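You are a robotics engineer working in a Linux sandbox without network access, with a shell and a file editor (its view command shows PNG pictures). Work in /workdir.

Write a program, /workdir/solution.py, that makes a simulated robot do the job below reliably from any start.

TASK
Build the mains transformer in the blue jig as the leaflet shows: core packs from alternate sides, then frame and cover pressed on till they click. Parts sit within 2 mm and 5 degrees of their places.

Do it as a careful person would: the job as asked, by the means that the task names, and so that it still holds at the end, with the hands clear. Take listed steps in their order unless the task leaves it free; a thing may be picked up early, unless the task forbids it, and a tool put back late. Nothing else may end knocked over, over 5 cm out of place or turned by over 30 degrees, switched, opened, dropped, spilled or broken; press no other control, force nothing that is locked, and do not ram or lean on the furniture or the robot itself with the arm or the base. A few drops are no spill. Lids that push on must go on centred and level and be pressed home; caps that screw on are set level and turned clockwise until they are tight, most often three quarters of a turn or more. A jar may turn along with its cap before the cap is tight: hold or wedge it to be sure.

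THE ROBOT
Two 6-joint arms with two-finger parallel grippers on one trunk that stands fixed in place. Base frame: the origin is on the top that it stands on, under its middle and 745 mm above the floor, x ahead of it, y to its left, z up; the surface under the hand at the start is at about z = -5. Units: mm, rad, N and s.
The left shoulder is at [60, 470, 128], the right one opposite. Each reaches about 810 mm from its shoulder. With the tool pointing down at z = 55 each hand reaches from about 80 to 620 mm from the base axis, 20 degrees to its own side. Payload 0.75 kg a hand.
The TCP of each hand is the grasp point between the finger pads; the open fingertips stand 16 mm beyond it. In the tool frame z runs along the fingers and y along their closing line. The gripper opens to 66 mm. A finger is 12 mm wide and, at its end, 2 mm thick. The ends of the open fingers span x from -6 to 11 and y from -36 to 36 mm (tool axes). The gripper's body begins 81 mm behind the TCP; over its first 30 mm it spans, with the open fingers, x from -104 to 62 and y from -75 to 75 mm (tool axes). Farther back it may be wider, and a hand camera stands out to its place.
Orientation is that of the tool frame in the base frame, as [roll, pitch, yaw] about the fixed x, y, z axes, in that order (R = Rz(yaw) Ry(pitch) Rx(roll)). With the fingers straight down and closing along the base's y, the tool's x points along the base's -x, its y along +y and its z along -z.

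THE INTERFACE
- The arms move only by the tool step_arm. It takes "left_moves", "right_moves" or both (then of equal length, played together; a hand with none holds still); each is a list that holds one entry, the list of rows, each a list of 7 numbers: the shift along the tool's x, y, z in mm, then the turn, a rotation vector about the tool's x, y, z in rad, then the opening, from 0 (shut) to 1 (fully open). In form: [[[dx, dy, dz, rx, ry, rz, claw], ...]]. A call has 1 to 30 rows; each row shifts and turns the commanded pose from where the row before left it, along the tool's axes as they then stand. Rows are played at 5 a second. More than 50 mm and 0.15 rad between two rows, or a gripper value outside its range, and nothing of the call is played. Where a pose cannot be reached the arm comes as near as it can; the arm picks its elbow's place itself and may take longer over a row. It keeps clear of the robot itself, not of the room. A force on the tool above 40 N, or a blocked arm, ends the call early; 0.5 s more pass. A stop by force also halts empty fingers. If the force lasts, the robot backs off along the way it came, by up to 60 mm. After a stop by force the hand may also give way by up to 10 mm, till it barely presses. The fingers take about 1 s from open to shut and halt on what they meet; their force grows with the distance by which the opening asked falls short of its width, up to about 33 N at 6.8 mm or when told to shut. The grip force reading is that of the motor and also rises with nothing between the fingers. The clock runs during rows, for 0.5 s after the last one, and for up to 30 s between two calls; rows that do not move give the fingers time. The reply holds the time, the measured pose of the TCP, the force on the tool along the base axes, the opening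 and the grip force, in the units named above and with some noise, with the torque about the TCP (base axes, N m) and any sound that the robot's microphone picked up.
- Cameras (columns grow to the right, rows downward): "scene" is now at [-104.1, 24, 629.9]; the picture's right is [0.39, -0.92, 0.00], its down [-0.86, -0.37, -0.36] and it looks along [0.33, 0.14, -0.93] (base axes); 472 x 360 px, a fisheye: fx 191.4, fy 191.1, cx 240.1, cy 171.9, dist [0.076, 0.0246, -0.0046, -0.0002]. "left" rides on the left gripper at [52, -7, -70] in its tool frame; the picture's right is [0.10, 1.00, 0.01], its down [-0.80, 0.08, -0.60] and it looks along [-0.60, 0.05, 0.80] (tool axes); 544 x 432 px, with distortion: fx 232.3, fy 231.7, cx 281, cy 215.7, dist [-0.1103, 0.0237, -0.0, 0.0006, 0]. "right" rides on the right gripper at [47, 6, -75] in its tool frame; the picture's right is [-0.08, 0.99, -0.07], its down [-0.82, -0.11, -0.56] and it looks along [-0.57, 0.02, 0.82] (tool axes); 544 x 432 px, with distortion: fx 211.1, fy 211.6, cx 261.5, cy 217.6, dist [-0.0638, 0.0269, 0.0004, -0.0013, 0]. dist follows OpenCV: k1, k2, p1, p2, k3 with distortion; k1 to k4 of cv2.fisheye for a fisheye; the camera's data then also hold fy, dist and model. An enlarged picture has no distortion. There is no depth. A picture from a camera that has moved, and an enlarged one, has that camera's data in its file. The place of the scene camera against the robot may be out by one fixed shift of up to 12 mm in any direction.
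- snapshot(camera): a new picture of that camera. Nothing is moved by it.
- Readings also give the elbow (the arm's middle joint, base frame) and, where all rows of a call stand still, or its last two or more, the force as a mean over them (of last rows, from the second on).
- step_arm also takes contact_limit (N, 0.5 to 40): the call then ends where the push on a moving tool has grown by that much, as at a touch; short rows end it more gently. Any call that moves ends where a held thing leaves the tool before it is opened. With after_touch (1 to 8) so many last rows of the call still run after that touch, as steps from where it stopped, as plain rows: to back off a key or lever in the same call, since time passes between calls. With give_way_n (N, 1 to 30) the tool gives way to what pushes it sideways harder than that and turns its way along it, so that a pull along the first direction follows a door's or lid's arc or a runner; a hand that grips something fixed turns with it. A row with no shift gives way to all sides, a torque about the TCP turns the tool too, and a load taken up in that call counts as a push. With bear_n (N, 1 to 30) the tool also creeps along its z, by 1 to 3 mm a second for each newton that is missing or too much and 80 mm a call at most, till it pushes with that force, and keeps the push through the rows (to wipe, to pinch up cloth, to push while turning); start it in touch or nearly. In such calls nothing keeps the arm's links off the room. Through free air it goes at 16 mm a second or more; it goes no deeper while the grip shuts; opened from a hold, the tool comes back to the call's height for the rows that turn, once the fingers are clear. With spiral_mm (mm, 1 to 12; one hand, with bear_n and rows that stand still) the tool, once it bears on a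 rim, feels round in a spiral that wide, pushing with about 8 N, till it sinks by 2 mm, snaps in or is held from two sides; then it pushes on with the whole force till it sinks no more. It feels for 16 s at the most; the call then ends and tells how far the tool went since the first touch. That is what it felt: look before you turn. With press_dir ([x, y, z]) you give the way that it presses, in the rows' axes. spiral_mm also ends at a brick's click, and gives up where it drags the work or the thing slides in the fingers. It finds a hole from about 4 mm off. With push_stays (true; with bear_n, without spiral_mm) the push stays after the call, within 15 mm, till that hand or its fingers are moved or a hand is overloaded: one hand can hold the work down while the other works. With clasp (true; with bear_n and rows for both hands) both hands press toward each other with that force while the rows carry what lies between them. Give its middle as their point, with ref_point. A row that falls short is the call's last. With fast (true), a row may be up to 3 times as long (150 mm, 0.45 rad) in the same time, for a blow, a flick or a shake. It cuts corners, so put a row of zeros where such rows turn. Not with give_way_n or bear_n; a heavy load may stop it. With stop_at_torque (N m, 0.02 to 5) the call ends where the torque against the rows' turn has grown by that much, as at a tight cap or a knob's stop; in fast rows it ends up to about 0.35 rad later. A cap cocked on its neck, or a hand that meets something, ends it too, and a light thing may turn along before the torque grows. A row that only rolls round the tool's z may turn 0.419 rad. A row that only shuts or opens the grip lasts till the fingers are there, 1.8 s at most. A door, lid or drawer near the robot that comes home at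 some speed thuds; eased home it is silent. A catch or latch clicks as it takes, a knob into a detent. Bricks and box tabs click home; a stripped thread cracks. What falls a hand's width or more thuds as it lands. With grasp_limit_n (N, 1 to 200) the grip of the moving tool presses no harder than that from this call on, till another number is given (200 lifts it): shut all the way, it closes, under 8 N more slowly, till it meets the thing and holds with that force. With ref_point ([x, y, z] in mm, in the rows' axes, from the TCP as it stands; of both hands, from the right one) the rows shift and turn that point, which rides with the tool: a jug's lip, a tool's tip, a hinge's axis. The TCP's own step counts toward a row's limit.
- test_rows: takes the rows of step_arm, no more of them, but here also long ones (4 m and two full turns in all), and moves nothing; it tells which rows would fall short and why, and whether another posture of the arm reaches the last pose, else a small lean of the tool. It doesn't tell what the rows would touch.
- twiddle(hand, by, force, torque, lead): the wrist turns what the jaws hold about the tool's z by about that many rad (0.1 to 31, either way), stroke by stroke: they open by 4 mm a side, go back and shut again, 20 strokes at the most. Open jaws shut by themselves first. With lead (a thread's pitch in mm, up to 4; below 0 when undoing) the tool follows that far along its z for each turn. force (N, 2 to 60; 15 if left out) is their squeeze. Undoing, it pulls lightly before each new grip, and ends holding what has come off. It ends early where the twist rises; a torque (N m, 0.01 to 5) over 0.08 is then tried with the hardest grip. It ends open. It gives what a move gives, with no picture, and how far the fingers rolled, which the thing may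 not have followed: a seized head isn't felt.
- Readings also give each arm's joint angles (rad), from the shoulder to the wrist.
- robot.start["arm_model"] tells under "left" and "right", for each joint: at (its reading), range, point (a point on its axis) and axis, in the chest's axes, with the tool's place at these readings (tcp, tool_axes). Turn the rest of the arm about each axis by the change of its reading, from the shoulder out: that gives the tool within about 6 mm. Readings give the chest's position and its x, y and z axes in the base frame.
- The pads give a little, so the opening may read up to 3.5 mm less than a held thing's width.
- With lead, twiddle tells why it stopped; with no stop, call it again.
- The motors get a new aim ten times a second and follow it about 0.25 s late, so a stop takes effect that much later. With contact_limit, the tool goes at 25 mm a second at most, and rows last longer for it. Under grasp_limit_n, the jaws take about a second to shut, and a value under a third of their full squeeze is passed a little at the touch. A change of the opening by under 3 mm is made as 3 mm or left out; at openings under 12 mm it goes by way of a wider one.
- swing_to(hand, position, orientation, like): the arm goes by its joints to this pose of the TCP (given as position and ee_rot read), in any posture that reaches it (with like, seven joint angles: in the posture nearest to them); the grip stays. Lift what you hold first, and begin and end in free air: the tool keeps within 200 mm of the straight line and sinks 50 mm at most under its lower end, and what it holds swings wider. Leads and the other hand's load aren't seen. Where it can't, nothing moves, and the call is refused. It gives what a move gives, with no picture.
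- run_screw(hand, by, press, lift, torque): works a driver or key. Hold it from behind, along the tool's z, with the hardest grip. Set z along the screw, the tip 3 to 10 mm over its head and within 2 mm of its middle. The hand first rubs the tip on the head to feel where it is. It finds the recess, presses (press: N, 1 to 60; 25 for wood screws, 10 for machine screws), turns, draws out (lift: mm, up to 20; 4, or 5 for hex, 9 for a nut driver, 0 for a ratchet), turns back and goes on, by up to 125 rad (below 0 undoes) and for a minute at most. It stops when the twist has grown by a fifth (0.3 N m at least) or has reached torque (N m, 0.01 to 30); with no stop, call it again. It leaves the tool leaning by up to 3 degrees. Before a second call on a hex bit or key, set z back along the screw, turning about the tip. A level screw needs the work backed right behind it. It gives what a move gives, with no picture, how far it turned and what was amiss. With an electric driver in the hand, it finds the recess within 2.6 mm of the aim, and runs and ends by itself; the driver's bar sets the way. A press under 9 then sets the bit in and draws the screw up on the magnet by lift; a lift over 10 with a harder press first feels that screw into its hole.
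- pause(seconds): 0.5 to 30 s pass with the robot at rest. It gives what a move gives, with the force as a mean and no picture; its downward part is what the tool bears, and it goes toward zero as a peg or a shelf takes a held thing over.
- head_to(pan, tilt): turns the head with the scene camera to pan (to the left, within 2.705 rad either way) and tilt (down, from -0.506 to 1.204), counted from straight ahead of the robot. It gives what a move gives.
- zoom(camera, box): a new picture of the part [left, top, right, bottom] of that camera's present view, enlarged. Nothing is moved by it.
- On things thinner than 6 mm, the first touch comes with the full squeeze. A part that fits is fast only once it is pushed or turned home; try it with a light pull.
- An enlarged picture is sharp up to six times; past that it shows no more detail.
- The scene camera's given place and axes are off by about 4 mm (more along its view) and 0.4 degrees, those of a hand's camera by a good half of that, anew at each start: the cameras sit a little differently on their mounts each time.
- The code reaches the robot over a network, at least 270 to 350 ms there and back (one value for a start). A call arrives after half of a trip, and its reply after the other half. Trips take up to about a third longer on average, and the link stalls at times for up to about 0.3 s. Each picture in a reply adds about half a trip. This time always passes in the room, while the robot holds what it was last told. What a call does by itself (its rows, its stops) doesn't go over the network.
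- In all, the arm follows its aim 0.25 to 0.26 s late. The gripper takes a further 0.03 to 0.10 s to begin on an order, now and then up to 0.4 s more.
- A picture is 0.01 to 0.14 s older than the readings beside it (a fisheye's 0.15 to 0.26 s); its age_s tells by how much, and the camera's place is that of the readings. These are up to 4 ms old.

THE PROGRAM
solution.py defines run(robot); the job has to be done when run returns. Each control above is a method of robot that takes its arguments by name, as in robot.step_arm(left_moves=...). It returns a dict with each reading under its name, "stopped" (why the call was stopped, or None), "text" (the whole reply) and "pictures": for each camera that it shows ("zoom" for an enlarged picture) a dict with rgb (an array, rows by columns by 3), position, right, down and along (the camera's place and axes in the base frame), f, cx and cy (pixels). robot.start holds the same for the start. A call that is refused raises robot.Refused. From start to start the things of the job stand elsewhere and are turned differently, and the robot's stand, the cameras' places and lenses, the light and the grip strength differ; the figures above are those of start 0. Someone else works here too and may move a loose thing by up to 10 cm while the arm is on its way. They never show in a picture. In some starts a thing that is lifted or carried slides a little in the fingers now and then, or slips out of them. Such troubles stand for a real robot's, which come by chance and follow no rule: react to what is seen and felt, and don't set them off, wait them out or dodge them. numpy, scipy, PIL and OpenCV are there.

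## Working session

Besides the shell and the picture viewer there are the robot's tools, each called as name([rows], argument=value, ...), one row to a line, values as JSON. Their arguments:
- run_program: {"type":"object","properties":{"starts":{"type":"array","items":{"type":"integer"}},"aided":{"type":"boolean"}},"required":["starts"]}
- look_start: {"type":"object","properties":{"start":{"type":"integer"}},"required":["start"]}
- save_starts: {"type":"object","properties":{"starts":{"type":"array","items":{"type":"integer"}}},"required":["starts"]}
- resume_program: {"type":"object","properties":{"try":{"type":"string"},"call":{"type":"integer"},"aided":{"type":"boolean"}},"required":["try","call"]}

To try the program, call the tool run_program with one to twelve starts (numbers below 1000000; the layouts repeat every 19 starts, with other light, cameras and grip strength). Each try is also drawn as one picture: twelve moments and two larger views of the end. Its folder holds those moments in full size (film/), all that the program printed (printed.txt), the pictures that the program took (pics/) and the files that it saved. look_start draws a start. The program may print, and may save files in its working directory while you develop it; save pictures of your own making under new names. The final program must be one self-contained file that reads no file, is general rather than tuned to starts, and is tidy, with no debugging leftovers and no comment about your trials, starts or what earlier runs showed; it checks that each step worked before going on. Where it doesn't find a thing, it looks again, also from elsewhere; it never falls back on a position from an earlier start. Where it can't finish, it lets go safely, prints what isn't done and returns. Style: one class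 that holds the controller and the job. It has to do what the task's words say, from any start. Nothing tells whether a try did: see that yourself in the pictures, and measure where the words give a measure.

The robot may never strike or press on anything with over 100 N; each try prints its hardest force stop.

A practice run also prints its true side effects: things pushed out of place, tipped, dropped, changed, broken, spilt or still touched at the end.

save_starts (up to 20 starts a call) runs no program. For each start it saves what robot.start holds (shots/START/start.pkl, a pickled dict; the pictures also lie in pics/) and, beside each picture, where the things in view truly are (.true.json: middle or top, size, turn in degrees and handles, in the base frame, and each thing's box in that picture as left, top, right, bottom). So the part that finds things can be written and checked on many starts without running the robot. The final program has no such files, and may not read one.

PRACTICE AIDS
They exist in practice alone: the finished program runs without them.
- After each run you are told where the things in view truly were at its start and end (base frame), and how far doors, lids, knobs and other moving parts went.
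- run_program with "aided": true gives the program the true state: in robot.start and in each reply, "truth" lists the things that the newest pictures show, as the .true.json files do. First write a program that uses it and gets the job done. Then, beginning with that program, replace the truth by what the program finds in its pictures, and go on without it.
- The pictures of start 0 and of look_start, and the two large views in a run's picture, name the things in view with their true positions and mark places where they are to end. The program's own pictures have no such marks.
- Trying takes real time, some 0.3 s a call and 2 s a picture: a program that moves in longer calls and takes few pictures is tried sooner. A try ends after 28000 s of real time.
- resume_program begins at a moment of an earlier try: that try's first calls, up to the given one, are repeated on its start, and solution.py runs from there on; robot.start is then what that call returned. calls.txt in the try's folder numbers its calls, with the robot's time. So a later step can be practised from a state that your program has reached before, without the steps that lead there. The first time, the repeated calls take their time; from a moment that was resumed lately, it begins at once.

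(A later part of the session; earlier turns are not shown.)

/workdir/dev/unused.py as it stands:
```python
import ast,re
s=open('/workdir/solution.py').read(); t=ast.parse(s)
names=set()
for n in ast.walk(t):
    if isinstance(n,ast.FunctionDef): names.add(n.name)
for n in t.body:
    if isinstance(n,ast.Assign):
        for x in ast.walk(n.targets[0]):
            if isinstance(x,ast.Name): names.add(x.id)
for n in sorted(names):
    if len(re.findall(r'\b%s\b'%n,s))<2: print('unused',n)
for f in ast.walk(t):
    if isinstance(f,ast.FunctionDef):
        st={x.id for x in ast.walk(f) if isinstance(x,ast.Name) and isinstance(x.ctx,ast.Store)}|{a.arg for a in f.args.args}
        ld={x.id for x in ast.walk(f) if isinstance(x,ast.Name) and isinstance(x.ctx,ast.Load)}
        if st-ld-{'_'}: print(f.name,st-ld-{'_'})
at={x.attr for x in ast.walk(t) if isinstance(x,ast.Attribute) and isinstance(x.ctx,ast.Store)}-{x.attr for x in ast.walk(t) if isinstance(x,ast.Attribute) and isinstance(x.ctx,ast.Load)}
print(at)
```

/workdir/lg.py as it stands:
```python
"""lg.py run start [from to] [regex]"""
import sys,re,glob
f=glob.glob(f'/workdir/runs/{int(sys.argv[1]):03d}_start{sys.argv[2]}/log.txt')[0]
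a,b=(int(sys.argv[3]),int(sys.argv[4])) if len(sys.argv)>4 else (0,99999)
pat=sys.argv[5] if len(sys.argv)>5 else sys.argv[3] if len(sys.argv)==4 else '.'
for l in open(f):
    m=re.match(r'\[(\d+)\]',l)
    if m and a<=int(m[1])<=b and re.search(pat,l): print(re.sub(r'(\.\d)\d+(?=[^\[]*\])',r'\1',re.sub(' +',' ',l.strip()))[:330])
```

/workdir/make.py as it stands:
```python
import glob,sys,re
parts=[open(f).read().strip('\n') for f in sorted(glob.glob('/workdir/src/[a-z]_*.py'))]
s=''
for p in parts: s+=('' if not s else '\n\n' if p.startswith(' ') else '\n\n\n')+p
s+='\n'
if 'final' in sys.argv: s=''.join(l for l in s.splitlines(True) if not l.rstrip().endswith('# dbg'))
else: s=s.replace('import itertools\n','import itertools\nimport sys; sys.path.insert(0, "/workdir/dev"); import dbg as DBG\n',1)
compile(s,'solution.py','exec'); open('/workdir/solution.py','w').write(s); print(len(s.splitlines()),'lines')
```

```bash
cd /workdir && python make.py final && awk 'length>100' solution.py && python dev/unused.py; python make.py; cat resume.txt 2>/dev/null; cat dev/dbg.py | head -120
```

```text
2386 lines
unused __init__
set()
2416 lines
/workdir/runs/047_start152/ck/735.pkl
"""debug hooks; lines that use them end with '# dbg' and are stripped from the final program"""
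import numpy as np, cv2, pickle, os, time
np.set_printoptions(precision=2,suppress=True,linewidth=200)
U=np.array([1,1,1,57.3,57.3,57.3]); G={}; N=dict(call=0,view=0,t0=time.time()); TRUTH=[]
def fmt(a):
    if isinstance(a,(float,np.floating)): return f'{a:.3f}'
    return str(a)
def say(*a):
    with open('log.txt','a') as f: f.write(f'[{N["call"]}] '+' '.join(fmt(x) for x in a)+'\n')
class Wrap:
    def __init__(s,r):
        s._r=r; s.start=r.start; s.Refused=r.Refused
        if r.start.get('time',9)>1: s.start=dict(pickle.load(open('/workdir/shots/0/start.pkl','rb')),time=9)
    def __getattr__(s,k):
        f=getattr(s._r,k)
        def g(**kw):
            N['call']+=1; r=f(**kw)
            ex=[l for l in r['text'].split('\n') if not l.startswith(('time','left_','right_','chest','head','left joints','right joints','stops so far'))]
            if ex and k not in('zoom','snapshot'): say('TXT',k,ex)
            if r.get('truth'): TRUTH[:]=r['truth'] if not isinstance(r['truth'],dict) else r['truth']['things']
            return r
        return g
def wrap(robot,g): G.update(g); return Wrap(robot)
def pack(b): return (b.shape.name if b.shape.name!='fingers' else ('fingers',2*(b.shape.high[1]-1.4-.405*70)),b.pose,b.scale)
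def view(tag,v,bodies,others,score,off=None,prior=None,doubt=None,white=None):
    N['view']+=1; os.makedirs('v',exist_ok=True)
    say('V%d'%N['view'],tag,score,'' if off is None else off*[1,1,1,57.3,57.3,57.3])
    pic=dict(v.picture); pic['rgb']=cv2.imencode('.jpg',pic['rgb'],[cv2.IMWRITE_JPEG_QUALITY,96,cv2.IMWRITE_JPEG_SAMPLING_FACTOR,cv2.IMWRITE_JPEG_SAMPLING_FACTOR_444])[1]
    pickle.dump(dict(tag=tag,pic=pic,pose=v.pose,bodies=[pack(b) for b in bodies],others=[pack(b) for b in others],score=score,prior=prior and pack(prior),doubt=doubt,white=white,truth=list(TRUTH),call=N['call']),open('v/%d.pkl'%N['view'],'wb'))
def move(b,tag,q,q0,force=None):
    tag+="F" if force is not None and np.any(force) else ""
    e=G['gap'](b.true_links(q)[6],b.tool())
    with open('moves.txt','a') as f: f.write(f'{N["call"]} {tag} {b.arm.hand} {b.held.shape.name[:3].strip().replace(" ","") if b.held else "-"} '+' '.join(f'{x:.4f}' for x in np.r_[q,q0,b.joints(),b.arm.bias,e,b.reading[b.arm.hand+'_force']])+'\n')
def truth(name,near):
    T=[t for t in TRUTH if name in t['name'] and np.linalg.norm(np.array(t['centre'][:2])-near[:2])<60]
    say('TRUE',' | '.join(f"{t['name'][:2]} {t['centre'][0]:.0f},{t['centre'][1]:.0f},{t['centre'][2]:.0f} y{t['yaw']:.0f} t{t['tilt']}" for t in T))
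def _enc(x):
    if isinstance(x,G['Body']): return ('BODY',)+pack(x)
    if isinstance(x,list): return [_enc(y) for y in x]
    return x
def _dec(x):
    if isinstance(x,tuple) and len(x)==4 and isinstance(x[0],str) and x[0]=='BODY':
        S={s.name:s for s in [G[k] for k in 'JIG COIL E_PACK I_PACK FRAME COVER LEAFLET STAND'.split()]+[G['POLE'].shape]+G['RESTS']}
        return G['Body'](S[x[1]],x[2],x[3])
    if isinstance(x,list): return [_dec(y) for y in x]
    return x
def checkpoint(b,tag=''):
    d={k:_enc(v) for k,v in b.__dict__.items() if k not in('robot','view')}
    d['reading']={k:v for k,v in d['reading'].items() if k!='pictures'}
    os.makedirs('ck',exist_ok=True); pickle.dump(d,open('ck/%d.pkl'%N['call'],'wb')); say('CHECKPOINT',tag,'robot time',b.reading['time'],'real',time.time()-N['t0'])
def restore(b):
    if b.robot.start['time']<1: return False
    p=open('/workdir/resume.txt').read().strip()
    b.__dict__.update({k:_dec(v) if k!='arms' else v for k,v in pickle.load(open(p,'rb')).items()}); N['call']=int(os.path.basename(p)[:-4]); return True
```

run_program(starts=[158,159,167,170,171,172,173,174,175,176,177,178], aided=true)

```text
start 158: the program ran to its end; ended at 1357 s after 746 calls; force stops 0; side effects: none; picture: runs/050_start158/film.png
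truly, at the start (base frame, mm): mains coil middle [128.0, 197.0, 29.0], turned -57.0 degrees; e-shaped core pack middle [354.0, 418.0, 16.0], turned -136.0 degrees; straight core pack middle [109.0, 21.0, 17.0], turned -20.0 degrees; e-shaped core pack middle [290.0, 365.0, 16.0], turned 57.0 degrees; straight core pack middle [80.0, -59.0, 17.0], turned -20.0 degrees; e-shaped core pack middle [417.0, 353.0, 16.0], turned -136.0 degrees; straight core pack middle [163.0, 2.0, 17.0], turned -20.0 degrees; e-shaped core pack middle [355.0, 293.0, 16.0], turned -136.0 degrees; straight core pack middle [133.0, -78.0, 17.0], turned -20.0 degrees; clamp frame middle [-48.0, 150.0, 18.0], turned 2.0 degrees; terminal cover middle [289.0, -110.0, 7.0], turned -115.0 degrees; leaflet middle [442.0, 133.0, 136.0], turned -126.0 degrees; long pack rest middle [356.0, 357.0, 6.0], turned -136.0 degrees; short pack rest middle [121.0, -28.0, 6.0], turned -110.0 degrees
truly, at the end (base frame, mm): mains coil middle [232.0, 180.0, 52.0], turned 56.0 degrees; e-shaped core pack middle [235.0, 184.0, 53.0], turned -124.0 degrees; e-shaped core pack middle [235.0, 184.0, 36.0], turned -124.0 degrees; e-shaped core pack middle [229.0, 176.0, 61.0], turned 56.0 degrees; e-shaped core pack middle [229.0, 176.0, 44.0], turned 57.0 degrees; clamp frame middle [232.0, 180.0, 50.0], turned -124.0 degrees; terminal cover middle [232.0, 180.0, 84.0], turned -124.0 degrees; long pack rest middle [356.0, 357.0, 6.0], turned -136.0 degrees; leaflet middle [442.0, 133.0, 136.0], turned -126.0 degrees
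The transformer is built; the frame and the cover have clicked.

start 159: the program ran to its end; ended at 1303 s after 699 calls; force stops 0; side effects: none; picture: runs/050_start159/film.png
truly, at the start (base frame, mm): mains coil middle [121.0, 87.0, 18.0], turned 62.0 degrees; e-shaped core pack middle [-48.0, -262.0, 8.0], turned 72.0 degrees; straight core pack middle [286.0, 81.0, 8.0], turned -145.0 degrees; e-shaped core pack middle [-31.0, -180.0, 8.0], turned -7.0 degrees; straight core pack middle [360.0, 128.0, 8.0], turned 66.0 degrees; e-shaped core pack middle [-147.0, -231.0, 8.0], turned -8.0 degrees; straight core pack middle [257.0, 116.0, 8.0], turned 124.0 degrees; e-shaped core pack middle [-107.0, -153.0, 8.0], turned 72.0 degrees; straight core pack middle [329.0, 164.0, 8.0], turned 124.0 degrees; clamp frame middle [73.0, 144.0, 8.0], turned -169.0 degrees; terminal cover middle [216.0, 252.0, -2.0], turned -64.0 degrees; short pack rest middle [309.0, 116.0, -2.0], turned 34.0 degrees
truly, at the end (base frame, mm): mains coil middle [83.0, -50.0, 38.0], turned 60.0 degrees; e-shaped core pack middle [80.0, -53.0, 38.0], turned 60.0 degrees; straight core pack middle [91.0, -35.0, 38.0], turned 59.0 degrees; straight core pack middle [91.0, -34.0, 23.0], turned -120.0 degrees; straight core pack middle [74.0, -64.0, 31.0], turned -120.0 degrees; e-shaped core pack middle [85.0, -46.0, 46.0], turned -120.0 degrees; straight core pack middle [74.0, -64.0, 46.0], turned -120.0 degrees; clamp frame middle [83.0, -50.0, 36.0], turned -120.0 degrees; terminal cover middle [83.0, -50.0, 66.0], turned -120.0 degrees
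The transformer is built; the frame and the cover have clicked.

start 167: the program ran to its end; ended at 2223 s after 1091 calls; force stops 0; side effects: none; picture: runs/050_start167/film.png
truly, at the start (base frame, mm): mains coil middle [227.0, 75.0, 25.0], turned 95.0 degrees; e-shaped core pack middle [183.0, 349.0, 14.0], turned -160.0 degrees; straight core pack middle [80.0, -243.0, 14.0], turned -138.0 degrees; e-shaped core pack middle [104.0, 320.0, 14.0], turned -160.0 degrees; straight core pack middle [159.0, -251.0, 14.0], turned 76.0 degrees; e-shaped core pack middle [212.0, 266.0, 14.0], turned -160.0 degrees; straight core pack middle [90.0, -176.0, 14.0], turned 76.0 degrees; e-shaped core pack middle [133.0, 237.0, 14.0], turned -160.0 degrees; straight core pack middle [173.0, -197.0, 14.0], turned 76.0 degrees; clamp frame middle [209.0, -55.0, 14.0], turned 111.0 degrees; terminal cover middle [105.0, 153.0, 4.0], turned -104.0 degrees; short pack rest middle [125.0, -214.0, 3.0], turned -14.0 degrees; long pack rest middle [160.0, 294.0, 3.0], turned -160.0 degrees
truly, at the end (base frame, mm): mains coil middle [127.0, -8.0, 47.0], turned 87.0 degrees; e-shaped core pack middle [127.0, -4.0, 55.0], turned -93.0 degrees; e-shaped core pack middle [127.0, -13.0, 31.0], turned 87.0 degrees; clamp frame middle [127.0, -8.0, 45.0], turned 87.0 degrees; terminal cover middle [127.0, -8.0, 77.0], turned -93.0 degrees; long pack rest middle [160.0, 293.0, 3.0], turned -161.0 degrees; short pack rest middle [125.0, -214.0, 3.0], turned -14.0 degrees
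Mishap in step 7: the I pack does not sit in its place.
Mishap in step 10: the frame would not go home.
Mishap in step 10: the frame would not go home.
The transformer is built; the frame and the cover have clicked.

start 170: the program ran to its end; ended at 1454 s after 749 calls; force stops 0; side effects: none; picture: runs/050_start170/film.png
truly, at the start (base frame, mm): mains coil middle [19.0, -202.0, 24.0], turned 129.0 degrees; e-shaped core pack middle [-78.0, -308.0, 14.0], turned 59.0 degrees; straight core pack middle [251.0, 6.0, 15.0], turned 127.0 degrees; e-shaped core pack middle [-32.0, -232.0, 14.0], turned 59.0 degrees; straight core pack middle [320.0, 57.0, 15.0], turned 127.0 degrees; e-shaped core pack middle [-158.0, -260.0, 14.0], turned 59.0 degrees; straight core pack middle [224.0, 32.0, 15.0], turned -62.0 degrees; e-shaped core pack middle [-102.0, -195.0, 14.0], turned -130.0 degrees; straight core pack middle [282.0, 118.0, 15.0], turned 45.0 degrees; clamp frame middle [97.0, 115.0, 14.0], turned -161.0 degrees; terminal cover middle [74.0, 303.0, 4.0], turned 118.0 degrees; short pack rest middle [268.0, 55.0, 4.0], turned 37.0 degrees
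truly, at the end (base frame, mm): mains coil middle [118.0, -81.0, 45.0], turned 52.0 degrees; e-shaped core pack middle [121.0, -77.0, 53.0], turned -128.0 degrees; straight core pack middle [128.0, -66.0, 45.0], turned 52.0 degrees; e-shaped core pack middle [115.0, -84.0, 45.0], turned 52.0 degrees; straight core pack middle [108.0, -95.0, 53.0], turned 52.0 degrees; clamp frame middle [118.0, -81.0, 43.0], turned -128.0 degrees; terminal cover middle [118.0, -81.0, 74.0], turned -128.0 degrees
The transformer is built; the frame and the cover have clicked.

start 171: the program ran to its end; ended at 1531 s after 780 calls; force stops 0; side effects: none; picture: runs/050_start171/film.png
truly, at the start (base frame, mm): mains coil middle [337.0, 232.0, 23.0], turned 157.0 degrees; e-shaped core pack middle [-100.0, -210.0, 13.0], turned 28.0 degrees; straight core pack middle [241.0, 66.0, 13.0], turned 152.0 degrees; e-shaped core pack middle [-21.0, -169.0, 13.0], turned 28.0 degrees; straight core pack middle [306.0, 115.0, 13.0], turned 123.0 degrees; e-shaped core pack middle [-143.0, -128.0, 13.0], turned 28.0 degrees; straight core pack middle [200.0, 116.0, 13.0], turned 123.0 degrees; e-shaped core pack middle [-75.0, -79.0, 13.0], turned -104.0 degrees; straight core pack middle [282.0, 155.0, 13.0], turned -83.0 degrees; clamp frame middle [125.0, -189.0, 13.0], turned 32.0 degrees; terminal cover middle [243.0, 409.0, 3.0], turned 55.0 degrees; short pack rest middle [253.0, 116.0, 2.0], turned 33.0 degrees
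truly, at the end (base frame, mm): mains coil middle [109.0, -24.0, 45.0], turned 45.0 degrees; e-shaped core pack middle [112.0, -21.0, 53.0], turned -136.0 degrees; straight core pack middle [121.0, -11.0, 29.0], turned -135.0 degrees; straight core pack middle [96.0, -37.0, 53.0], turned -135.0 degrees; straight core pack middle [96.0, -37.0, 37.0], turned -135.0 degrees; e-shaped core pack middle [106.0, -27.0, 45.0], turned 45.0 degrees; straight core pack middle [122.0, -11.0, 45.0], turned -136.0 degrees; clamp frame middle [109.0, -24.0, 43.0], turned 45.0 degrees; terminal cover middle [109.0, -24.0, 74.0], turned -135.0 degrees
The transformer is built; the frame and the cover have clicked.

start 172: the program ran to its end; ended at 1436 s after 743 calls; force stops 0; side effects: none; picture: runs/050_start172/film.png
truly, at the start (base frame, mm): mains coil middle [265.0, 99.0, 29.0], turned 98.0 degrees; e-shaped core pack middle [96.0, 307.0, 18.0], turned -179.0 degrees; straight core pack middle [64.0, -188.0, 17.0], turned 55.0 degrees; e-shaped core pack middle [20.0, 302.0, 18.0], turned 3.0 degrees; straight core pack middle [138.0, -239.0, 17.0], turned 55.0 degrees; e-shaped core pack middle [92.0, 222.0, 18.0], turned -141.0 degrees; straight core pack middle [88.0, -146.0, 17.0], turned -80.0 degrees; e-shaped core pack middle [11.0, 215.0, 18.0], turned -50.0 degrees; straight core pack middle [162.0, -199.0, 17.0], turned -51.0 degrees; clamp frame middle [176.0, 298.0, 19.0], turned 99.0 degrees; terminal cover middle [231.0, -1.0, 8.0], turned -41.0 degrees; short pack rest middle [118.0, -189.0, 6.0], turned -35.0 degrees; long pack rest middle [55.0, 261.0, 7.0], turned -179.0 degrees
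truly, at the end (base frame, mm): mains coil middle [101.0, 45.0, 52.0], turned 91.0 degrees; e-shaped core pack middle [101.0, 40.0, 53.0], turned 91.0 degrees; straight core pack middle [102.0, 26.0, 61.0], turned 91.0 degrees; e-shaped core pack middle [101.0, 50.0, 61.0], turned -89.0 degrees; clamp frame middle [101.0, 45.0, 50.0], turned 91.0 degrees; terminal cover middle [101.0, 45.0, 84.0], turned -88.0 degrees
The transformer is built; the frame and the cover have clicked.

start 173: the program ran to its end; ended at 1365 s after 692 calls; force stops 0; side effects: none; picture: runs/050_start173/film.png
truly, at the start (base frame, mm): mains coil middle [21.0, 337.0, 27.0], turned -144.0 degrees; e-shaped core pack middle [-17.0, -263.0, 16.0], turned 58.0 degrees; straight core pack middle [344.0, 81.0, 16.0], turned 144.0 degrees; e-shaped core pack middle [5.0, -174.0, 16.0], turned 64.0 degrees; straight core pack middle [405.0, 151.0, 16.0], turned 55.0 degrees; e-shaped core pack middle [-113.0, -211.0, 16.0], turned 64.0 degrees; straight core pack middle [305.0, 117.0, 16.0], turned -93.0 degrees; e-shaped core pack middle [-84.0, -139.0, 16.0], turned -32.0 degrees; straight core pack middle [348.0, 188.0, 16.0], turned 144.0 degrees; clamp frame middle [122.0, 307.0, 17.0], turned 51.0 degrees; terminal cover middle [303.0, 21.0, 7.0], turned 55.0 degrees; short pack rest middle [346.0, 134.0, 6.0], turned 54.0 degrees
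truly, at the end (base frame, mm): mains coil middle [114.0, -58.0, 48.0], turned 60.0 degrees; straight core pack middle [105.0, -73.0, 57.0], turned -120.0 degrees; straight core pack middle [106.0, -74.0, 41.0], turned 60.0 degrees; e-shaped core pack middle [117.0, -54.0, 57.0], turned -120.0 degrees; straight core pack middle [123.0, -42.0, 33.0], turned 60.0 degrees; straight core pack middle [124.0, -43.0, 49.0], turned 60.0 degrees; clamp frame middle [114.0, -58.0, 46.0], turned 60.0 degrees; terminal cover middle [114.0, -58.0, 77.0], turned -120.0 degrees
The transformer is built; the frame and the cover have clicked.

start 174: the simulator could not run this start; take another

start 175: the program ran to its end; ended at 1474 s after 778 calls; force stops 0; side effects: none; picture: runs/050_start175/film.png
truly, at the start (base frame, mm): mains coil middle [260.0, 96.0, 24.0], turned -100.0 degrees; e-shaped core pack middle [2.0, -293.0, 15.0], turned 13.0 degrees; straight core pack middle [77.0, 84.0, 15.0], turned 145.0 degrees; e-shaped core pack middle [-48.0, -223.0, 15.0], turned -110.0 degrees; straight core pack middle [126.0, 154.0, 15.0], turned 145.0 degrees; e-shaped core pack middle [-53.0, -335.0, 15.0], turned 124.0 degrees; straight core pack middle [30.0, 117.0, 15.0], turned 145.0 degrees; e-shaped core pack middle [-97.0, -266.0, 15.0], turned 93.0 degrees; straight core pack middle [79.0, 187.0, 15.0], turned 145.0 degrees; clamp frame middle [269.0, 228.0, 15.0], turned 12.0 degrees; terminal cover middle [186.0, -88.0, 5.0], turned 80.0 degrees; short pack rest middle [78.0, 136.0, 5.0], turned 55.0 degrees
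truly, at the end (base frame, mm): mains coil middle [99.0, -80.0, 44.0], turned -99.0 degrees; e-shaped core pack middle [100.0, -76.0, 37.0], turned -99.0 degrees; straight core pack middle [96.0, -96.0, 37.0], turned 81.0 degrees; e-shaped core pack middle [98.0, -84.0, 45.0], turned 81.0 degrees; straight core pack middle [97.0, -96.0, 52.0], turned 81.0 degrees; e-shaped core pack middle [100.0, -76.0, 52.0], turned -99.0 degrees; straight core pack middle [102.0, -63.0, 45.0], turned -99.0 degrees; straight core pack middle [101.0, -63.0, 30.0], turned -99.0 degrees; clamp frame middle [99.0, -80.0, 43.0], turned 82.0 degrees; terminal cover middle [99.0, -80.0, 72.0], turned 81.0 degrees
The transformer is built; the frame and the cover have clicked.

start 176: the program ran to its end; ended at 1592 s after 820 calls; force stops 0; side effects: none; picture: runs/050_start176/film.png
truly, at the start (base frame, mm): mains coil middle [448.0, 331.0, 19.0], turned 3.0 degrees; e-shaped core pack middle [72.0, -297.0, 9.0], turned -71.0 degrees; straight core pack middle [248.0, 176.0, 9.0], turned 175.0 degrees; e-shaped core pack middle [151.0, -282.0, 9.0], turned 109.0 degrees; straight core pack middle [246.0, 254.0, 9.0], turned -105.0 degrees; e-shaped core pack middle [43.0, -235.0, 9.0], turned 22.0 degrees; straight core pack middle [192.0, 181.0, 9.0], turned 82.0 degrees; e-shaped core pack middle [126.0, -202.0, 9.0], turned 22.0 degrees; straight core pack middle [199.0, 265.0, 9.0], turned 175.0 degrees; clamp frame middle [221.0, -79.0, 9.0], turned -140.0 degrees; terminal cover middle [116.0, 130.0, -1.0], turned -104.0 degrees; short pack rest middle [223.0, 220.0, -2.0], turned 85.0 degrees; long pack rest middle [100.0, -262.0, -2.0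], turned 22.0 degrees
truly, at the end (base frame, mm): mains coil middle [142.0, -1.0, 41.0], turned -124.0 degrees; e-shaped core pack middle [144.0, 3.0, 49.0], turned -124.0 degrees; straight core pack middle [152.0, 14.0, 41.0], turned -124.0 degrees; straight core pack middle [132.0, -16.0, 49.0], turned -124.0 degrees; straight core pack middle [152.0, 14.0, 25.0], turned -124.0 degrees; straight core pack middle [132.0, -16.0, 33.0], turned -124.0 degrees; clamp frame middle [142.0, -1.0, 39.0], turned -124.0 degrees; terminal cover middle [142.0, -1.0, 70.0], turned 56.0 degrees; short pack rest middle [223.0, 220.0, -2.0], turned 85.0 degrees; long pack rest middle [100.0, -262.0, -2.0], turned 22.0 degrees
The transformer is built; the frame and the cover have clicked.

start 177: the program ran to its end; ended at 1459 s after 758 calls; force stops 0; side effects: none; picture: runs/050_start177/film.png
truly, at the start (base frame, mm): mains coil middle [128.0, 197.0, 29.0], turned -57.0 degrees; e-shaped core pack middle [354.0, 418.0, 16.0], turned -136.0 degrees; straight core pack middle [109.0, 21.0, 17.0], turned -20.0 degrees; e-shaped core pack middle [290.0, 365.0, 16.0], turned 57.0 degrees; straight core pack middle [80.0, -59.0, 17.0], turned -20.0 degrees; e-shaped core pack middle [417.0, 353.0, 16.0], turned -136.0 degrees; straight core pack middle [163.0, 2.0, 17.0], turned -20.0 degrees; e-shaped core pack middle [355.0, 293.0, 16.0], turned -136.0 degrees; straight core pack middle [133.0, -78.0, 17.0], turned -20.0 degrees; clamp frame middle [-48.0, 150.0, 18.0], turned 2.0 degrees; terminal cover middle [289.0, -110.0, 7.0], turned -115.0 degrees; leaflet middle [442.0, 133.0, 136.0], turned -126.0 degrees; short pack rest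 middle [121.0, -28.0, 6.0], turned -110.0 degrees; long pack rest middle [356.0, 357.0, 6.0], turned -136.0 degrees
truly, at the end (base frame, mm): mains coil middle [232.0, 180.0, 52.0], turned 56.0 degrees; e-shaped core pack middle [229.0, 176.0, 44.0], turned 56.0 degrees; e-shaped core pack middle [229.0, 175.0, 61.0], turned 56.0 degrees; straight core pack middle [243.0, 195.0, 61.0], turned -125.0 degrees; e-shaped core pack middle [235.0, 184.0, 53.0], turned -124.0 degrees; e-shaped core pack middle [235.0, 184.0, 36.0], turned -124.0 degrees; straight core pack middle [220.0, 163.0, 53.0], turned 55.0 degrees; clamp frame middle [232.0, 180.0, 50.0], turned -124.0 degrees; terminal cover middle [232.0, 180.0, 84.0], turned 56.0 degrees; long pack rest middle [356.0, 357.0, 6.0], turned -136.0 degrees; leaflet middle [442.0, 133.0, 136.0], turned -126.0 degrees
Mishap in step 2: stopped in row 10 (left hand): the held thing left the tool; the commanded pose is now the measured one.
The transformer is built; the frame and the cover have clicked.

start 178: the program ran to its end; ended at 2481 s after 994 calls; force stops 0; side effects: none; picture: runs/050_start178/film.png
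truly, at the start (base frame, mm): mains coil middle [121.0, 87.0, 18.0], turned 62.0 degrees; e-shaped core pack middle [-48.0, -262.0, 8.0], turned 72.0 degrees; straight core pack middle [286.0, 81.0, 8.0], turned -145.0 degrees; e-shaped core pack middle [-31.0, -180.0, 8.0], turned -7.0 degrees; straight core pack middle [360.0, 128.0, 8.0], turned 66.0 degrees; e-shaped core pack middle [-147.0, -231.0, 8.0], turned -8.0 degrees; straight core pack middle [257.0, 116.0, 8.0], turned 124.0 degrees; e-shaped core pack middle [-107.0, -153.0, 8.0], turned 72.0 degrees; straight core pack middle [329.0, 164.0, 8.0], turned 124.0 degrees; clamp frame middle [73.0, 144.0, 8.0], turned -169.0 degrees; terminal cover middle [216.0, 252.0, -2.0], turned -64.0 degrees; short pack rest middle [309.0, 116.0, -2.0], turned 34.0 degrees
truly, at the end (base frame, mm): mains coil middle [83.0, -49.0, 38.0], turned 60.0 degrees; e-shaped core pack middle [85.0, -45.0, 46.0], turned -120.0 degrees; straight core pack middle [91.0, -34.0, 38.0], turned 60.0 degrees; straight core pack middle [91.0, -34.0, 23.0], turned -120.0 degrees; straight core pack middle [74.0, -63.0, 31.0], turned -120.0 degrees; e-shaped core pack middle [80.0, -52.0, 38.0], turned 60.0 degrees; straight core pack middle [73.0, -63.0, 46.0], turned -120.0 degrees; clamp frame middle [83.0, -49.0, 36.0], turned -120.0 degrees; terminal cover middle [83.0, -49.0, 66.0], turned -120.0 degrees
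Mishap in step 2: stopped in row 7 (right hand): the held thing left the tool; the commanded pose is now the measured one.
Mishap in step 4: stopped in row 20 (right hand): the held thing left the tool; the commanded pose is now the measured one.
Mishap in step 4: stopped in row 9 (right hand): the held thing left the tool; the commanded pose is now the measured one.
Mishap in step 8: the fingers did not close on the E pack.
The transformer is built; the frame and the cover have clicked.
```

```bash
cd /workdir; python lg.py 050 167 0 2000 'found|MISHAP|plan|berth' | tail -32; echo; python lg.py 050 178 90 2000 'found|MISHAP|plan|berth'
```

```text
[67] found I pack 0.820 0 [ 97.5 -171.5 14.2 ] 75.224 [-0. 0. 1.]
[67] found I pack 0.635 0 [ 88.5 -239.5 14.2 ] 41.931 [ 0. -0. 1.]
[72] found E pack 0.822 0 [213.0 268.4 14.2 ] -160.168 [0. 0. 1.]
[72] found E pack 0.801 0 [133.7 239.6 14.2 ] -159.556 [0. 0. 1.]
[72] found E pack 0.781 0 [182.6 350.8 14.2 ] -159.825 [0. 0. 1.]
[72] found E pack 0.759 0 [103.5 321.7 14.2 ] -159.796 [-0. 0. 1.]
[81] found I pack 0.863 0 [ 164.5 -250.6 14.2 ] 76.712 [ 0. -0. 1.]
[81] found I pack 0.749 0 [ 178.3 -194.6 14.2 ] 75.403 [0. 0. 1.]
[81] found I pack 0.667 0 [ 94.0 -174.7 14.2 ] 79.068 [0. 0. 1.]
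[81] found I pack 0.659 0 [ 85.0 -242.5 14.2 ] 40.558 [-0. 0. 1.]
[81] found short rest 0.814 0 [ 129.2 -212.8 3.2] 166.438 [-0. 0. 1.]
[82] plan 0.200 left [231.7 69.4 -3.3] [-0. 1. -0.] 45 None
[122] plan 1.369 left [213.0 268.4 10.1] [-0.9 0. 0.3] 30 None
[176] plan 1.179 left [ 94.0 -174.7 10.1] [-0.9 0. -0.3] 24 None
[263] plan 0.000 left [133.7 239.6 10.1] [-1. 0. -0.] 31 None
[319] plan 0.200 right [ 164.5 -250.6 10.1] [-1. 0. -0.] 29 None
[380] plan 4.503 left [182.6 350.8 10.1] [-0. -1. -0.] 44 [285. 175. -3.3]
[393] berth 3.710 [285. 175. 0.7] [0. 0. 1.]
[405] plan 1.725 left [285.2 174.5 -3.7] [-0.9 0. 0.3] 3 None
[470] plan 2.200 right [ 85.0 -242.5 10.1] [ 1. -0. -0.] 13 None
[572] MISHAP the I pack does not sit in its place
[577] plan 2.319 left [131.2 8.0 48.1] [-0.9 0. -0.3] 6 None
[637] plan 3.530 left [103.5 321.7 10.1] [-0. -1. -0.] 29 [285. 175. -3.3]
[654] berth 2.325 [285. 175. 0.7] [0. 0. 1.]
[665] plan 0.119 left [285.4 174.7 -3.5] [-1. 0. -0.] 21 None
[731] plan 0.200 right [ 178.3 -194.6 10.1] [-1. 0. -0.] 9 None
[783] plan 0.000 right [217.3 -47.7 -3.3] [-0. 1. -0.] 32 None
[832] MISHAP the frame would not go home
[882] MISHAP the frame would not go home
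[884] berth 2.011 [355. -35. 14.5] [0. 0. 1.]
[976] plan 0.000 right [354.8 -34.7 -3.5 ] [-0. 1. -0.] 18 None
[1042] plan 0.207 left [108.6 149.1 -3.7] [ 1. -0. -0.] 29 None

[137] plan 1.048 right [ -43.7 -261.7 5.7 ] [-0.9 0. -0.2 ] 110 None
[154] MISHAP stopped in row 7 (right hand): the held thing left the tool; the commanded pose is now the measured one
[160] found E pack 0.836 0 [ -37.4 -230.7 -5.1] 73.942 [ 0. -0. 1.]
[160] found E pack 0.801 0 [ -25.4 -169.8 -4.5] -7.185 [0. 0. 1.]
[161] plan 0.866 right [-142.8 -230.9 5.7 ] [-0.9 0. -0.2 ] 110 None
[216] plan 0.863 left [361.3 132.3 5.7 ] [-0.9 0. -0.2 ] 65 None
[287] plan 0.725 right [-103.0 -154.1 5.7 ] [-1. 0. -0.] 83 None
[304] MISHAP stopped in row 20 (right hand): the held thing left the tool; the commanded pose is now the measured one
[310] found E pack 0.762 0 [ -20.6 -230.2 -3.9] 75.714 [0.2 0.1 0.9]
[320] found E pack 0.838 0 [ -54.1 -230.3 3.1] 74.945 [-0.0 -0.7 0.6]
[321] plan 5.222 right [ -51.5 -231.2 0.5] [-0. -0.9 -0.3 ] 64 [ 215. -105. -7.8]
[340] found E pack 0.854 0 [ -26.6 -178.5 5.9 ] -6.749 [-0.0 0.2 0.9]
[341] plan 4.399 right [ -26.7 -177.7 2.2] [-0. -1. 0.1] 52 [ 215. -105. -7.8]
[357] berth 2.793 [ 215. -105. -4.0] [0. 0. 1.]
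[358] MISHAP stopped in row 9 (right hand): the held thing left the tool; the commanded pose is now the measured one
[364] found E pack 0.875 0 [ 24.8 -258.7 -6.8] -22.993 [-0. 0. 1.]
[365] plan 1.517 right [ 24.8 -258.7 -10.6] [-1. 0. -0.] 60 None
[422] plan 0.827 left [258.3 119.5 5.7 ] [-1. 0. -0.] 37 None
[479] plan 1.802 right [ -25.4 -169.8 -8.3 ] [-1. 0. -0.] 30 None
[507] found E pack 0.786 0 [ 19.4 -134.2 8.6] -66.054 [ 0.4 -0.5 0.7]
[508] plan 8.469 right [ 18.1 -136.5 5.9] [-0. -0.6 -0.7] 47 [ 215. -105. -7.8]
[526] found E pack 0.868 1 [ -30.4 -225.2 13.4] 86.830 [-0.1 -0.6 0.7]
[527] plan 4.227 right [ -27.9 -225.9 10.7] [-0. -0.9 -0.3] 45 [ 75. -245. -7.8]
[554] found E pack 0.788 2 [ -32.1 -343.8 10.4] -41.550 [-0.4 0.4 0.7]
[555] plan 3.657 right [ -20.8 -229.2 -7.6 ] [-0.9 0. 0.2 ] 42 [ 75. -245. -7.8]
[569] berth 2.741 [ 75. -245. -4.0] [0. 0. 1.]
[580] plan 0.505 right [ 75.0 -243.8 -9.1] [-1. 0. -0.] 13 None
[630] plan 0.802 left [288.2 84.0 2.5] [-0.9 0. -0.2 ] 40 None
[705] plan 14.638 right [ -32.2 -341.5 7.4] [-0. -0.1 0.9] 15 [ 72.3 -242.3 17.6]
[713] found E pack 0.890 2 [ -37.4 -232.2 -4.6] 73.869 [ 0. -0. 1.]
[714] plan 7.841 right [ -37.4 -232.2 -8.4] [-1. 0. -0.] 96 None
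[731] MISHAP the fingers did not close on the E pack
[732] plan 8.820 right [ -38.0 -231.3 -9.8] [-0.9 0. 0.2 ] 91 None
[780] plan 0.534 left [331.4 169.4 2.9] [-1. 0. -0.] 7 None
[858] plan 0.286 left [ 74.3 146.0 -14.2 ] [-0. 1. -0.] 7 None
[951] plan 0.000 left [216.7 258.3 -8.1] [-0. 1. -0.] 23 None
```

```bash
cd /workdir && python lg.py 050 167 783 900 'press|lower|MISHAP|TRUE|RESULT|TXT|settle' | cut -c1-200; python lg.py 050 167 976 1042 'press|lower|MISHAP|TRUE|RESULT|TXT' | cut -c1-200
```

```text
[791] settle 0 [-1.4 0.1 -0.9 -0.1 -0.1 0.2] None
[793] settle 1 [ 0.5 -0.2 0.4 -0.2 -0.1 -0.1 ] None
[803] settle 0 [-0.8 0.0 -1.1 -0.3 0.0 0.0] None
[810] settle 3 [ 0.1 -0.1 0.1 -0.2 -0.2 0.0] None
[813] settle 2 [-0.4 0.2 -0.8 0.1 -0.2 -0.1] None
[814] settle 0 [-0.7 0.4 0.3 0.1 0.1 0.1] None
[816] settle 1 [-0.5 0.4 -0.0 -0.1 -0.0 0.0] None
[816] lower 0.000 [-0.4 -0.5 31.5 0.0 -4.7 -0.0] [0.7, 2.0, 0.6]
[817] lower 0.000 [-0.3 -0.4 26.9 0.0 -0.0 -0.2] [-0.7, -8.8, -2.1]
[818] lower 0.000 [ 0.5 0.0 22.4 0.0 -0.1 -0.1] [0.2, 1.3, 2.6]
[819] lower 0.000 [ 0.4 0.2 17.6 0.1 0.0 -0.0] [-0.3, 1.9, 2.1]
[820] lower 0.000 [-0.1 -1.0 12.9 -0.0 0.0 -0.0] [0.9, 1.1, 1.6]
[821] lower 0.000 [ 0.3 -0.2 7.5 -0.0 -0.2 -0.0] [1.3, 1.4, 2.8]
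[822] lower 0.250 [ 1.1 -0.3 7.4 -0.0 -0.4 -0.0] [0.1, 0.2, 8.3]
[823] lower 0.575 [ 0.5 -0.1 7.4 0.1 -0.3 -0.0] [0.3, -0.7, 0.2]
[824] lower 0.997 [ 1.2 0.2 7.5 0.1 -0.5 0.0] [-0.1, 0.4, 1.2]
[825] lower 1.547 [ 0.2 0.2 7.4 0.1 -0.2 -0.0] [-1.4, -3.7, 0.4]
[826] lower 2.261 [ 0.2 -0.0 7.4 0.0 -0.2 -0.0] [-0.2, -3.8, 0.8]
[827] lower 3.189 [ 0.8 0.2 7.6 0.1 -0.3 -0.1] [0.4, 2.2, 2.2]
[828] lower 4.396 [ 0.6 0.1 7.4 0.1 -0.3 0.0] [-1.2, -2.0, 3.8]
[829] lower 5.964 [ 1.1 0.1 7.2 0.1 -0.4 -0.1] [0.7, 5.0, 7.2]
[830] lower 8.004 [ 1.2 0.1 7.1 0.1 -0.4 -0.1] [0.7, 1.9, 8.5]
[832] MISHAP the frame would not go home
[840] settle 0 [-0.0 -0.8 0.8 -0.1 0. 0.0] None
[850] settle 6 [ 0.0 -0.3 0.0 -0.3 -0.0 0.0] None
[853] settle 2 [ 0.1 -0.9 -0.8 -0.1 -0.0 -0.0] None
[855] settle 1 [ 0.0 0.2 -0.4 -0.1 0.0 -0.0] None
[856] settle 0 [ 0.4 0.5 -0.5 -0.2 -0.1 0.0] None
[856] lower 0.000 [-0.5 0.3 32. 0.1 -4.8 -0.0] [-1.7, -8.7, -1.8]
[857] lower 0.000 [-0.2 -0.3 28.4 -0.1 -0.4 -0.2] [-1.6, -9.0, -1.6]
[858] lower 0.250 [ 1.5 0.3 26.0 -0.0 -0.5 0.1] [-1.1, -6.4, -0.4]
[859] lower 0.250 [-0.4 -0.2 24.1 -0.1 0.1 -0.1] [1.3, 2.3, -1.1]
[860] lower 0.575 [ 1.0 -0.1 23.8 -0.1 -0.1 -0.0] [0.7, 1.1, -0.8]
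[861] lower 0.997 [-1.0 0.4 23.9 0.1 0.1 -0.0] [-1.1, -3.3, -1.0]
[862] lower 1.547 [ 2.0 -0.1 24.0 -0.0 -0.4 -0.0] [1.3, 3.8, 0.3]
[863] lower 1.547 [-0.7 0.7 22.8 0.1 0.2 -0.1] [-1.5, -2.3, -0.9]
[864] lower 2.261 [ 0.4 0.5 22.7 0.1 0. -0.1] [0.1, 2.9, -0.9]
[865] lower 2.261 [ 1.3 0.0 21.2 0.0 -0.1 -0.1] [-0.8, 0.9, 0.6]
[866] lower 2.261 [ 0.5 -0.0 20.5 -0. 0.0 -0.0] [-0.1, 2.9, 0.4]
[867] lower 2.261 [ 1.1 0.5 19.1 0.0 0.0 -0.1] [1.5, 5.2, 0.2]
[868] lower 2.261 [ 0.1 -0.1 17.5 -0.0 0.3 -0.0] [0.0, 3.2, 0.9]
[869] lower 0.000 [-0.9 0.5 15.0 0.1 0.4 -0.1] [0.1, -0.7, -2.0]
[870] lower 0.000 [ 0.7 -0.7 11.6 -0.2 -0.1 -0.0] [0.0, 0.0, 1.9]
[871] lower 0.000 [ 0.3 -0.7 8.0 -0.2 -0.3 -0.0] [-1.1, 2.3, 1.6]
[872] lower 0.250 [ 1.5 -0.5 7.1 -0.1 -0.7 -0.1] [1.2, 2.9, 9.2]
[873] lower 0.575 [ 1.1 -0.9 7.3 -0.1 -0.6 -0.0] [-0.5, -1.8, -2.3]
[874] lower 0.997 [ 0.3 -0.7 7.1 0.0 -0.4 -0.1] [-0.2, -3.5, -1.3]
[875] lower 1.547 [ 0.8 0.4 7.4 0.2 -0.6 -0.0] [1.3, 0.8, 0.8]
[876] lower 2.261 [-0.0 -0.1 7.0 0.2 -0.4 -0.0] [-0.9, 1.5, 1.4]
[877] lower 3.189 [ 0.2 -0.3 7. 0.2 -0.5 -0.1] [-0.2, -0.9, 1.1]
[878] lower 4.396 [ 0.9 -0.1 7.1 0.2 -0.7 -0.0] [0.8, 1.9, 4.9]
[879] lower 5.964 [ 1.1 -0.2 7.0 0.2 -0.7 -0.0] [-1.6, -4.3, 3.4]
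[880] lower 8.004 [ 0.8 -0.2 7.0 0.2 -0.6 -0.0] [-0.2, -1.5, 4.1]
[882] MISHAP the frame would not go home
[885] lower 0.000 [ 3.1 2.7 42.6 1.2 -0.8 0.1] [0.9, 1.1, 2.5]
[886] lower 0.000 [ 0.0 1.0 39.0 0.2 -0.1 0. ] [-6.3, -10.0, -1.4]
[887] lower 0.000 [ 0.1 1.1 35.8 0.2 -0.1 0. ] [-0.8, 2.0, 1.0]
[888] lower 0.250 [-0.0 1.3 33.7 0.4 -0.1 0.0] [1.4, 0.2, 2.8]
[889] lower 0.250 [-0.1 0.7 32.4 0.1 -0.1 -0.1] [-1.7, -1.9, -3.4]
[890] lower 0.575 [-0.0 0.3 32.4 0.1 -0.1 -0.1] [0.5, 0.2, -1.2]
[891] lower 0.575 [-0.0 0.4 31.7 0.1 -0.1 -0.1] [0.1, 0.8, -1.1]
[892] lower 0.997 [-0.0 0.2 31.6 0. -0.1 -0.0] [-0.9, -1.3, -1.5]
[899] RESULT 0 coil [-0.0 0.2 0.4 -0.5 0.3 -0.4]
[1018] lower 0.000 [-0.6 0.2 31.7 0.0 -4.5 -0.1] [-0.9, -9.1, -2.2]
[1019] lower 0.000 [ 0.0 0.6 26.7 0.1 -0.0 -0.1 ] [-1.6, -10.1, -2.0]
[1020] lower 0.000 [ 0.3 0.8 21.9 0.2 0.0 0.3] [0.0, 1.4, 2.1]
[1021] lower 0.000 [ 0.2 -0.1 18.1 -0.0 0.2 0.0] [0.9, 0.4, 1.7]
[1022] lower 0.000 [ 0.7 0.6 14.6 0.1 -0.0 -0.0] [-0.2, 2.6, 2.1]
[1023] lower 0.000 [ 0.6 0.6 10.2 0.0 -0.2 -0.1 ] [0.3, 2.3, 1.7]
[1024] lower 0.000 [ 0.7 0.2 6. 0.0 -0.2 -0.0] [-1.2, 1.9, 2.5]
[1025] lower 0.000 [-0.1 0.2 1.0 0.0 -0.1 0.0] [0.7, 1.2, 1.9]
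[1028] press 4.000 [0.0, -1.4, 2.0] [-0. -0. -0. -0. 0. -0.]
[1029] press 6.000 [-0.5, -4.5, 3.9] [-0. -0.1 -0.4 -0.0 0.1 -0.0]
[1030] press 8.000 [-0.6, -4.8, 8.1] [-0. -0.2 -0.4 -0. 0. -0. ]
[1031] press 10.000 [0.0, -4.5, 10.9] [-0. -0.2 -0.4 -0.1 -0. 0. ]
[1032] press 12.000 [-0.6, -2.7, 14.4] [ 0.1 -0.2 -0.5 -0.1 -0. 0. ]
[1033] press 14.000 [-1.0, -3.8, 18.3] [ 0.1 -0.2 -0.6 -0.1 -0. 0. ]
[1034] TXT step_arm ['heard: snap']
[1034] press 16.000 [-0.9, -5.8, 20.6] [ 0.1 -0.1 -1.8 -0.2 0.1 -0.0]
[1041] RESULT 0 coil [-0.3 0.6 0.6 -0.6 0.2 -0.2]
[1042] RESULT 9 frame [-0.0 -0.1 -0.5 -0.1 -0.1 -0.3]
[1042] TRUE ma 127,-8,47 y87 t0 | e- 127,-13,47 y87 t0 | st 129,10,47 y87 t0 | e- 127,-4,55 y-93 t0 | st 126,-26,39 y87 t0 | e- 127,-13,31 y87 t0 | st 131,10,31 y87 t0 | e- 128,-4,39 y-93 t0 | st 127,
```

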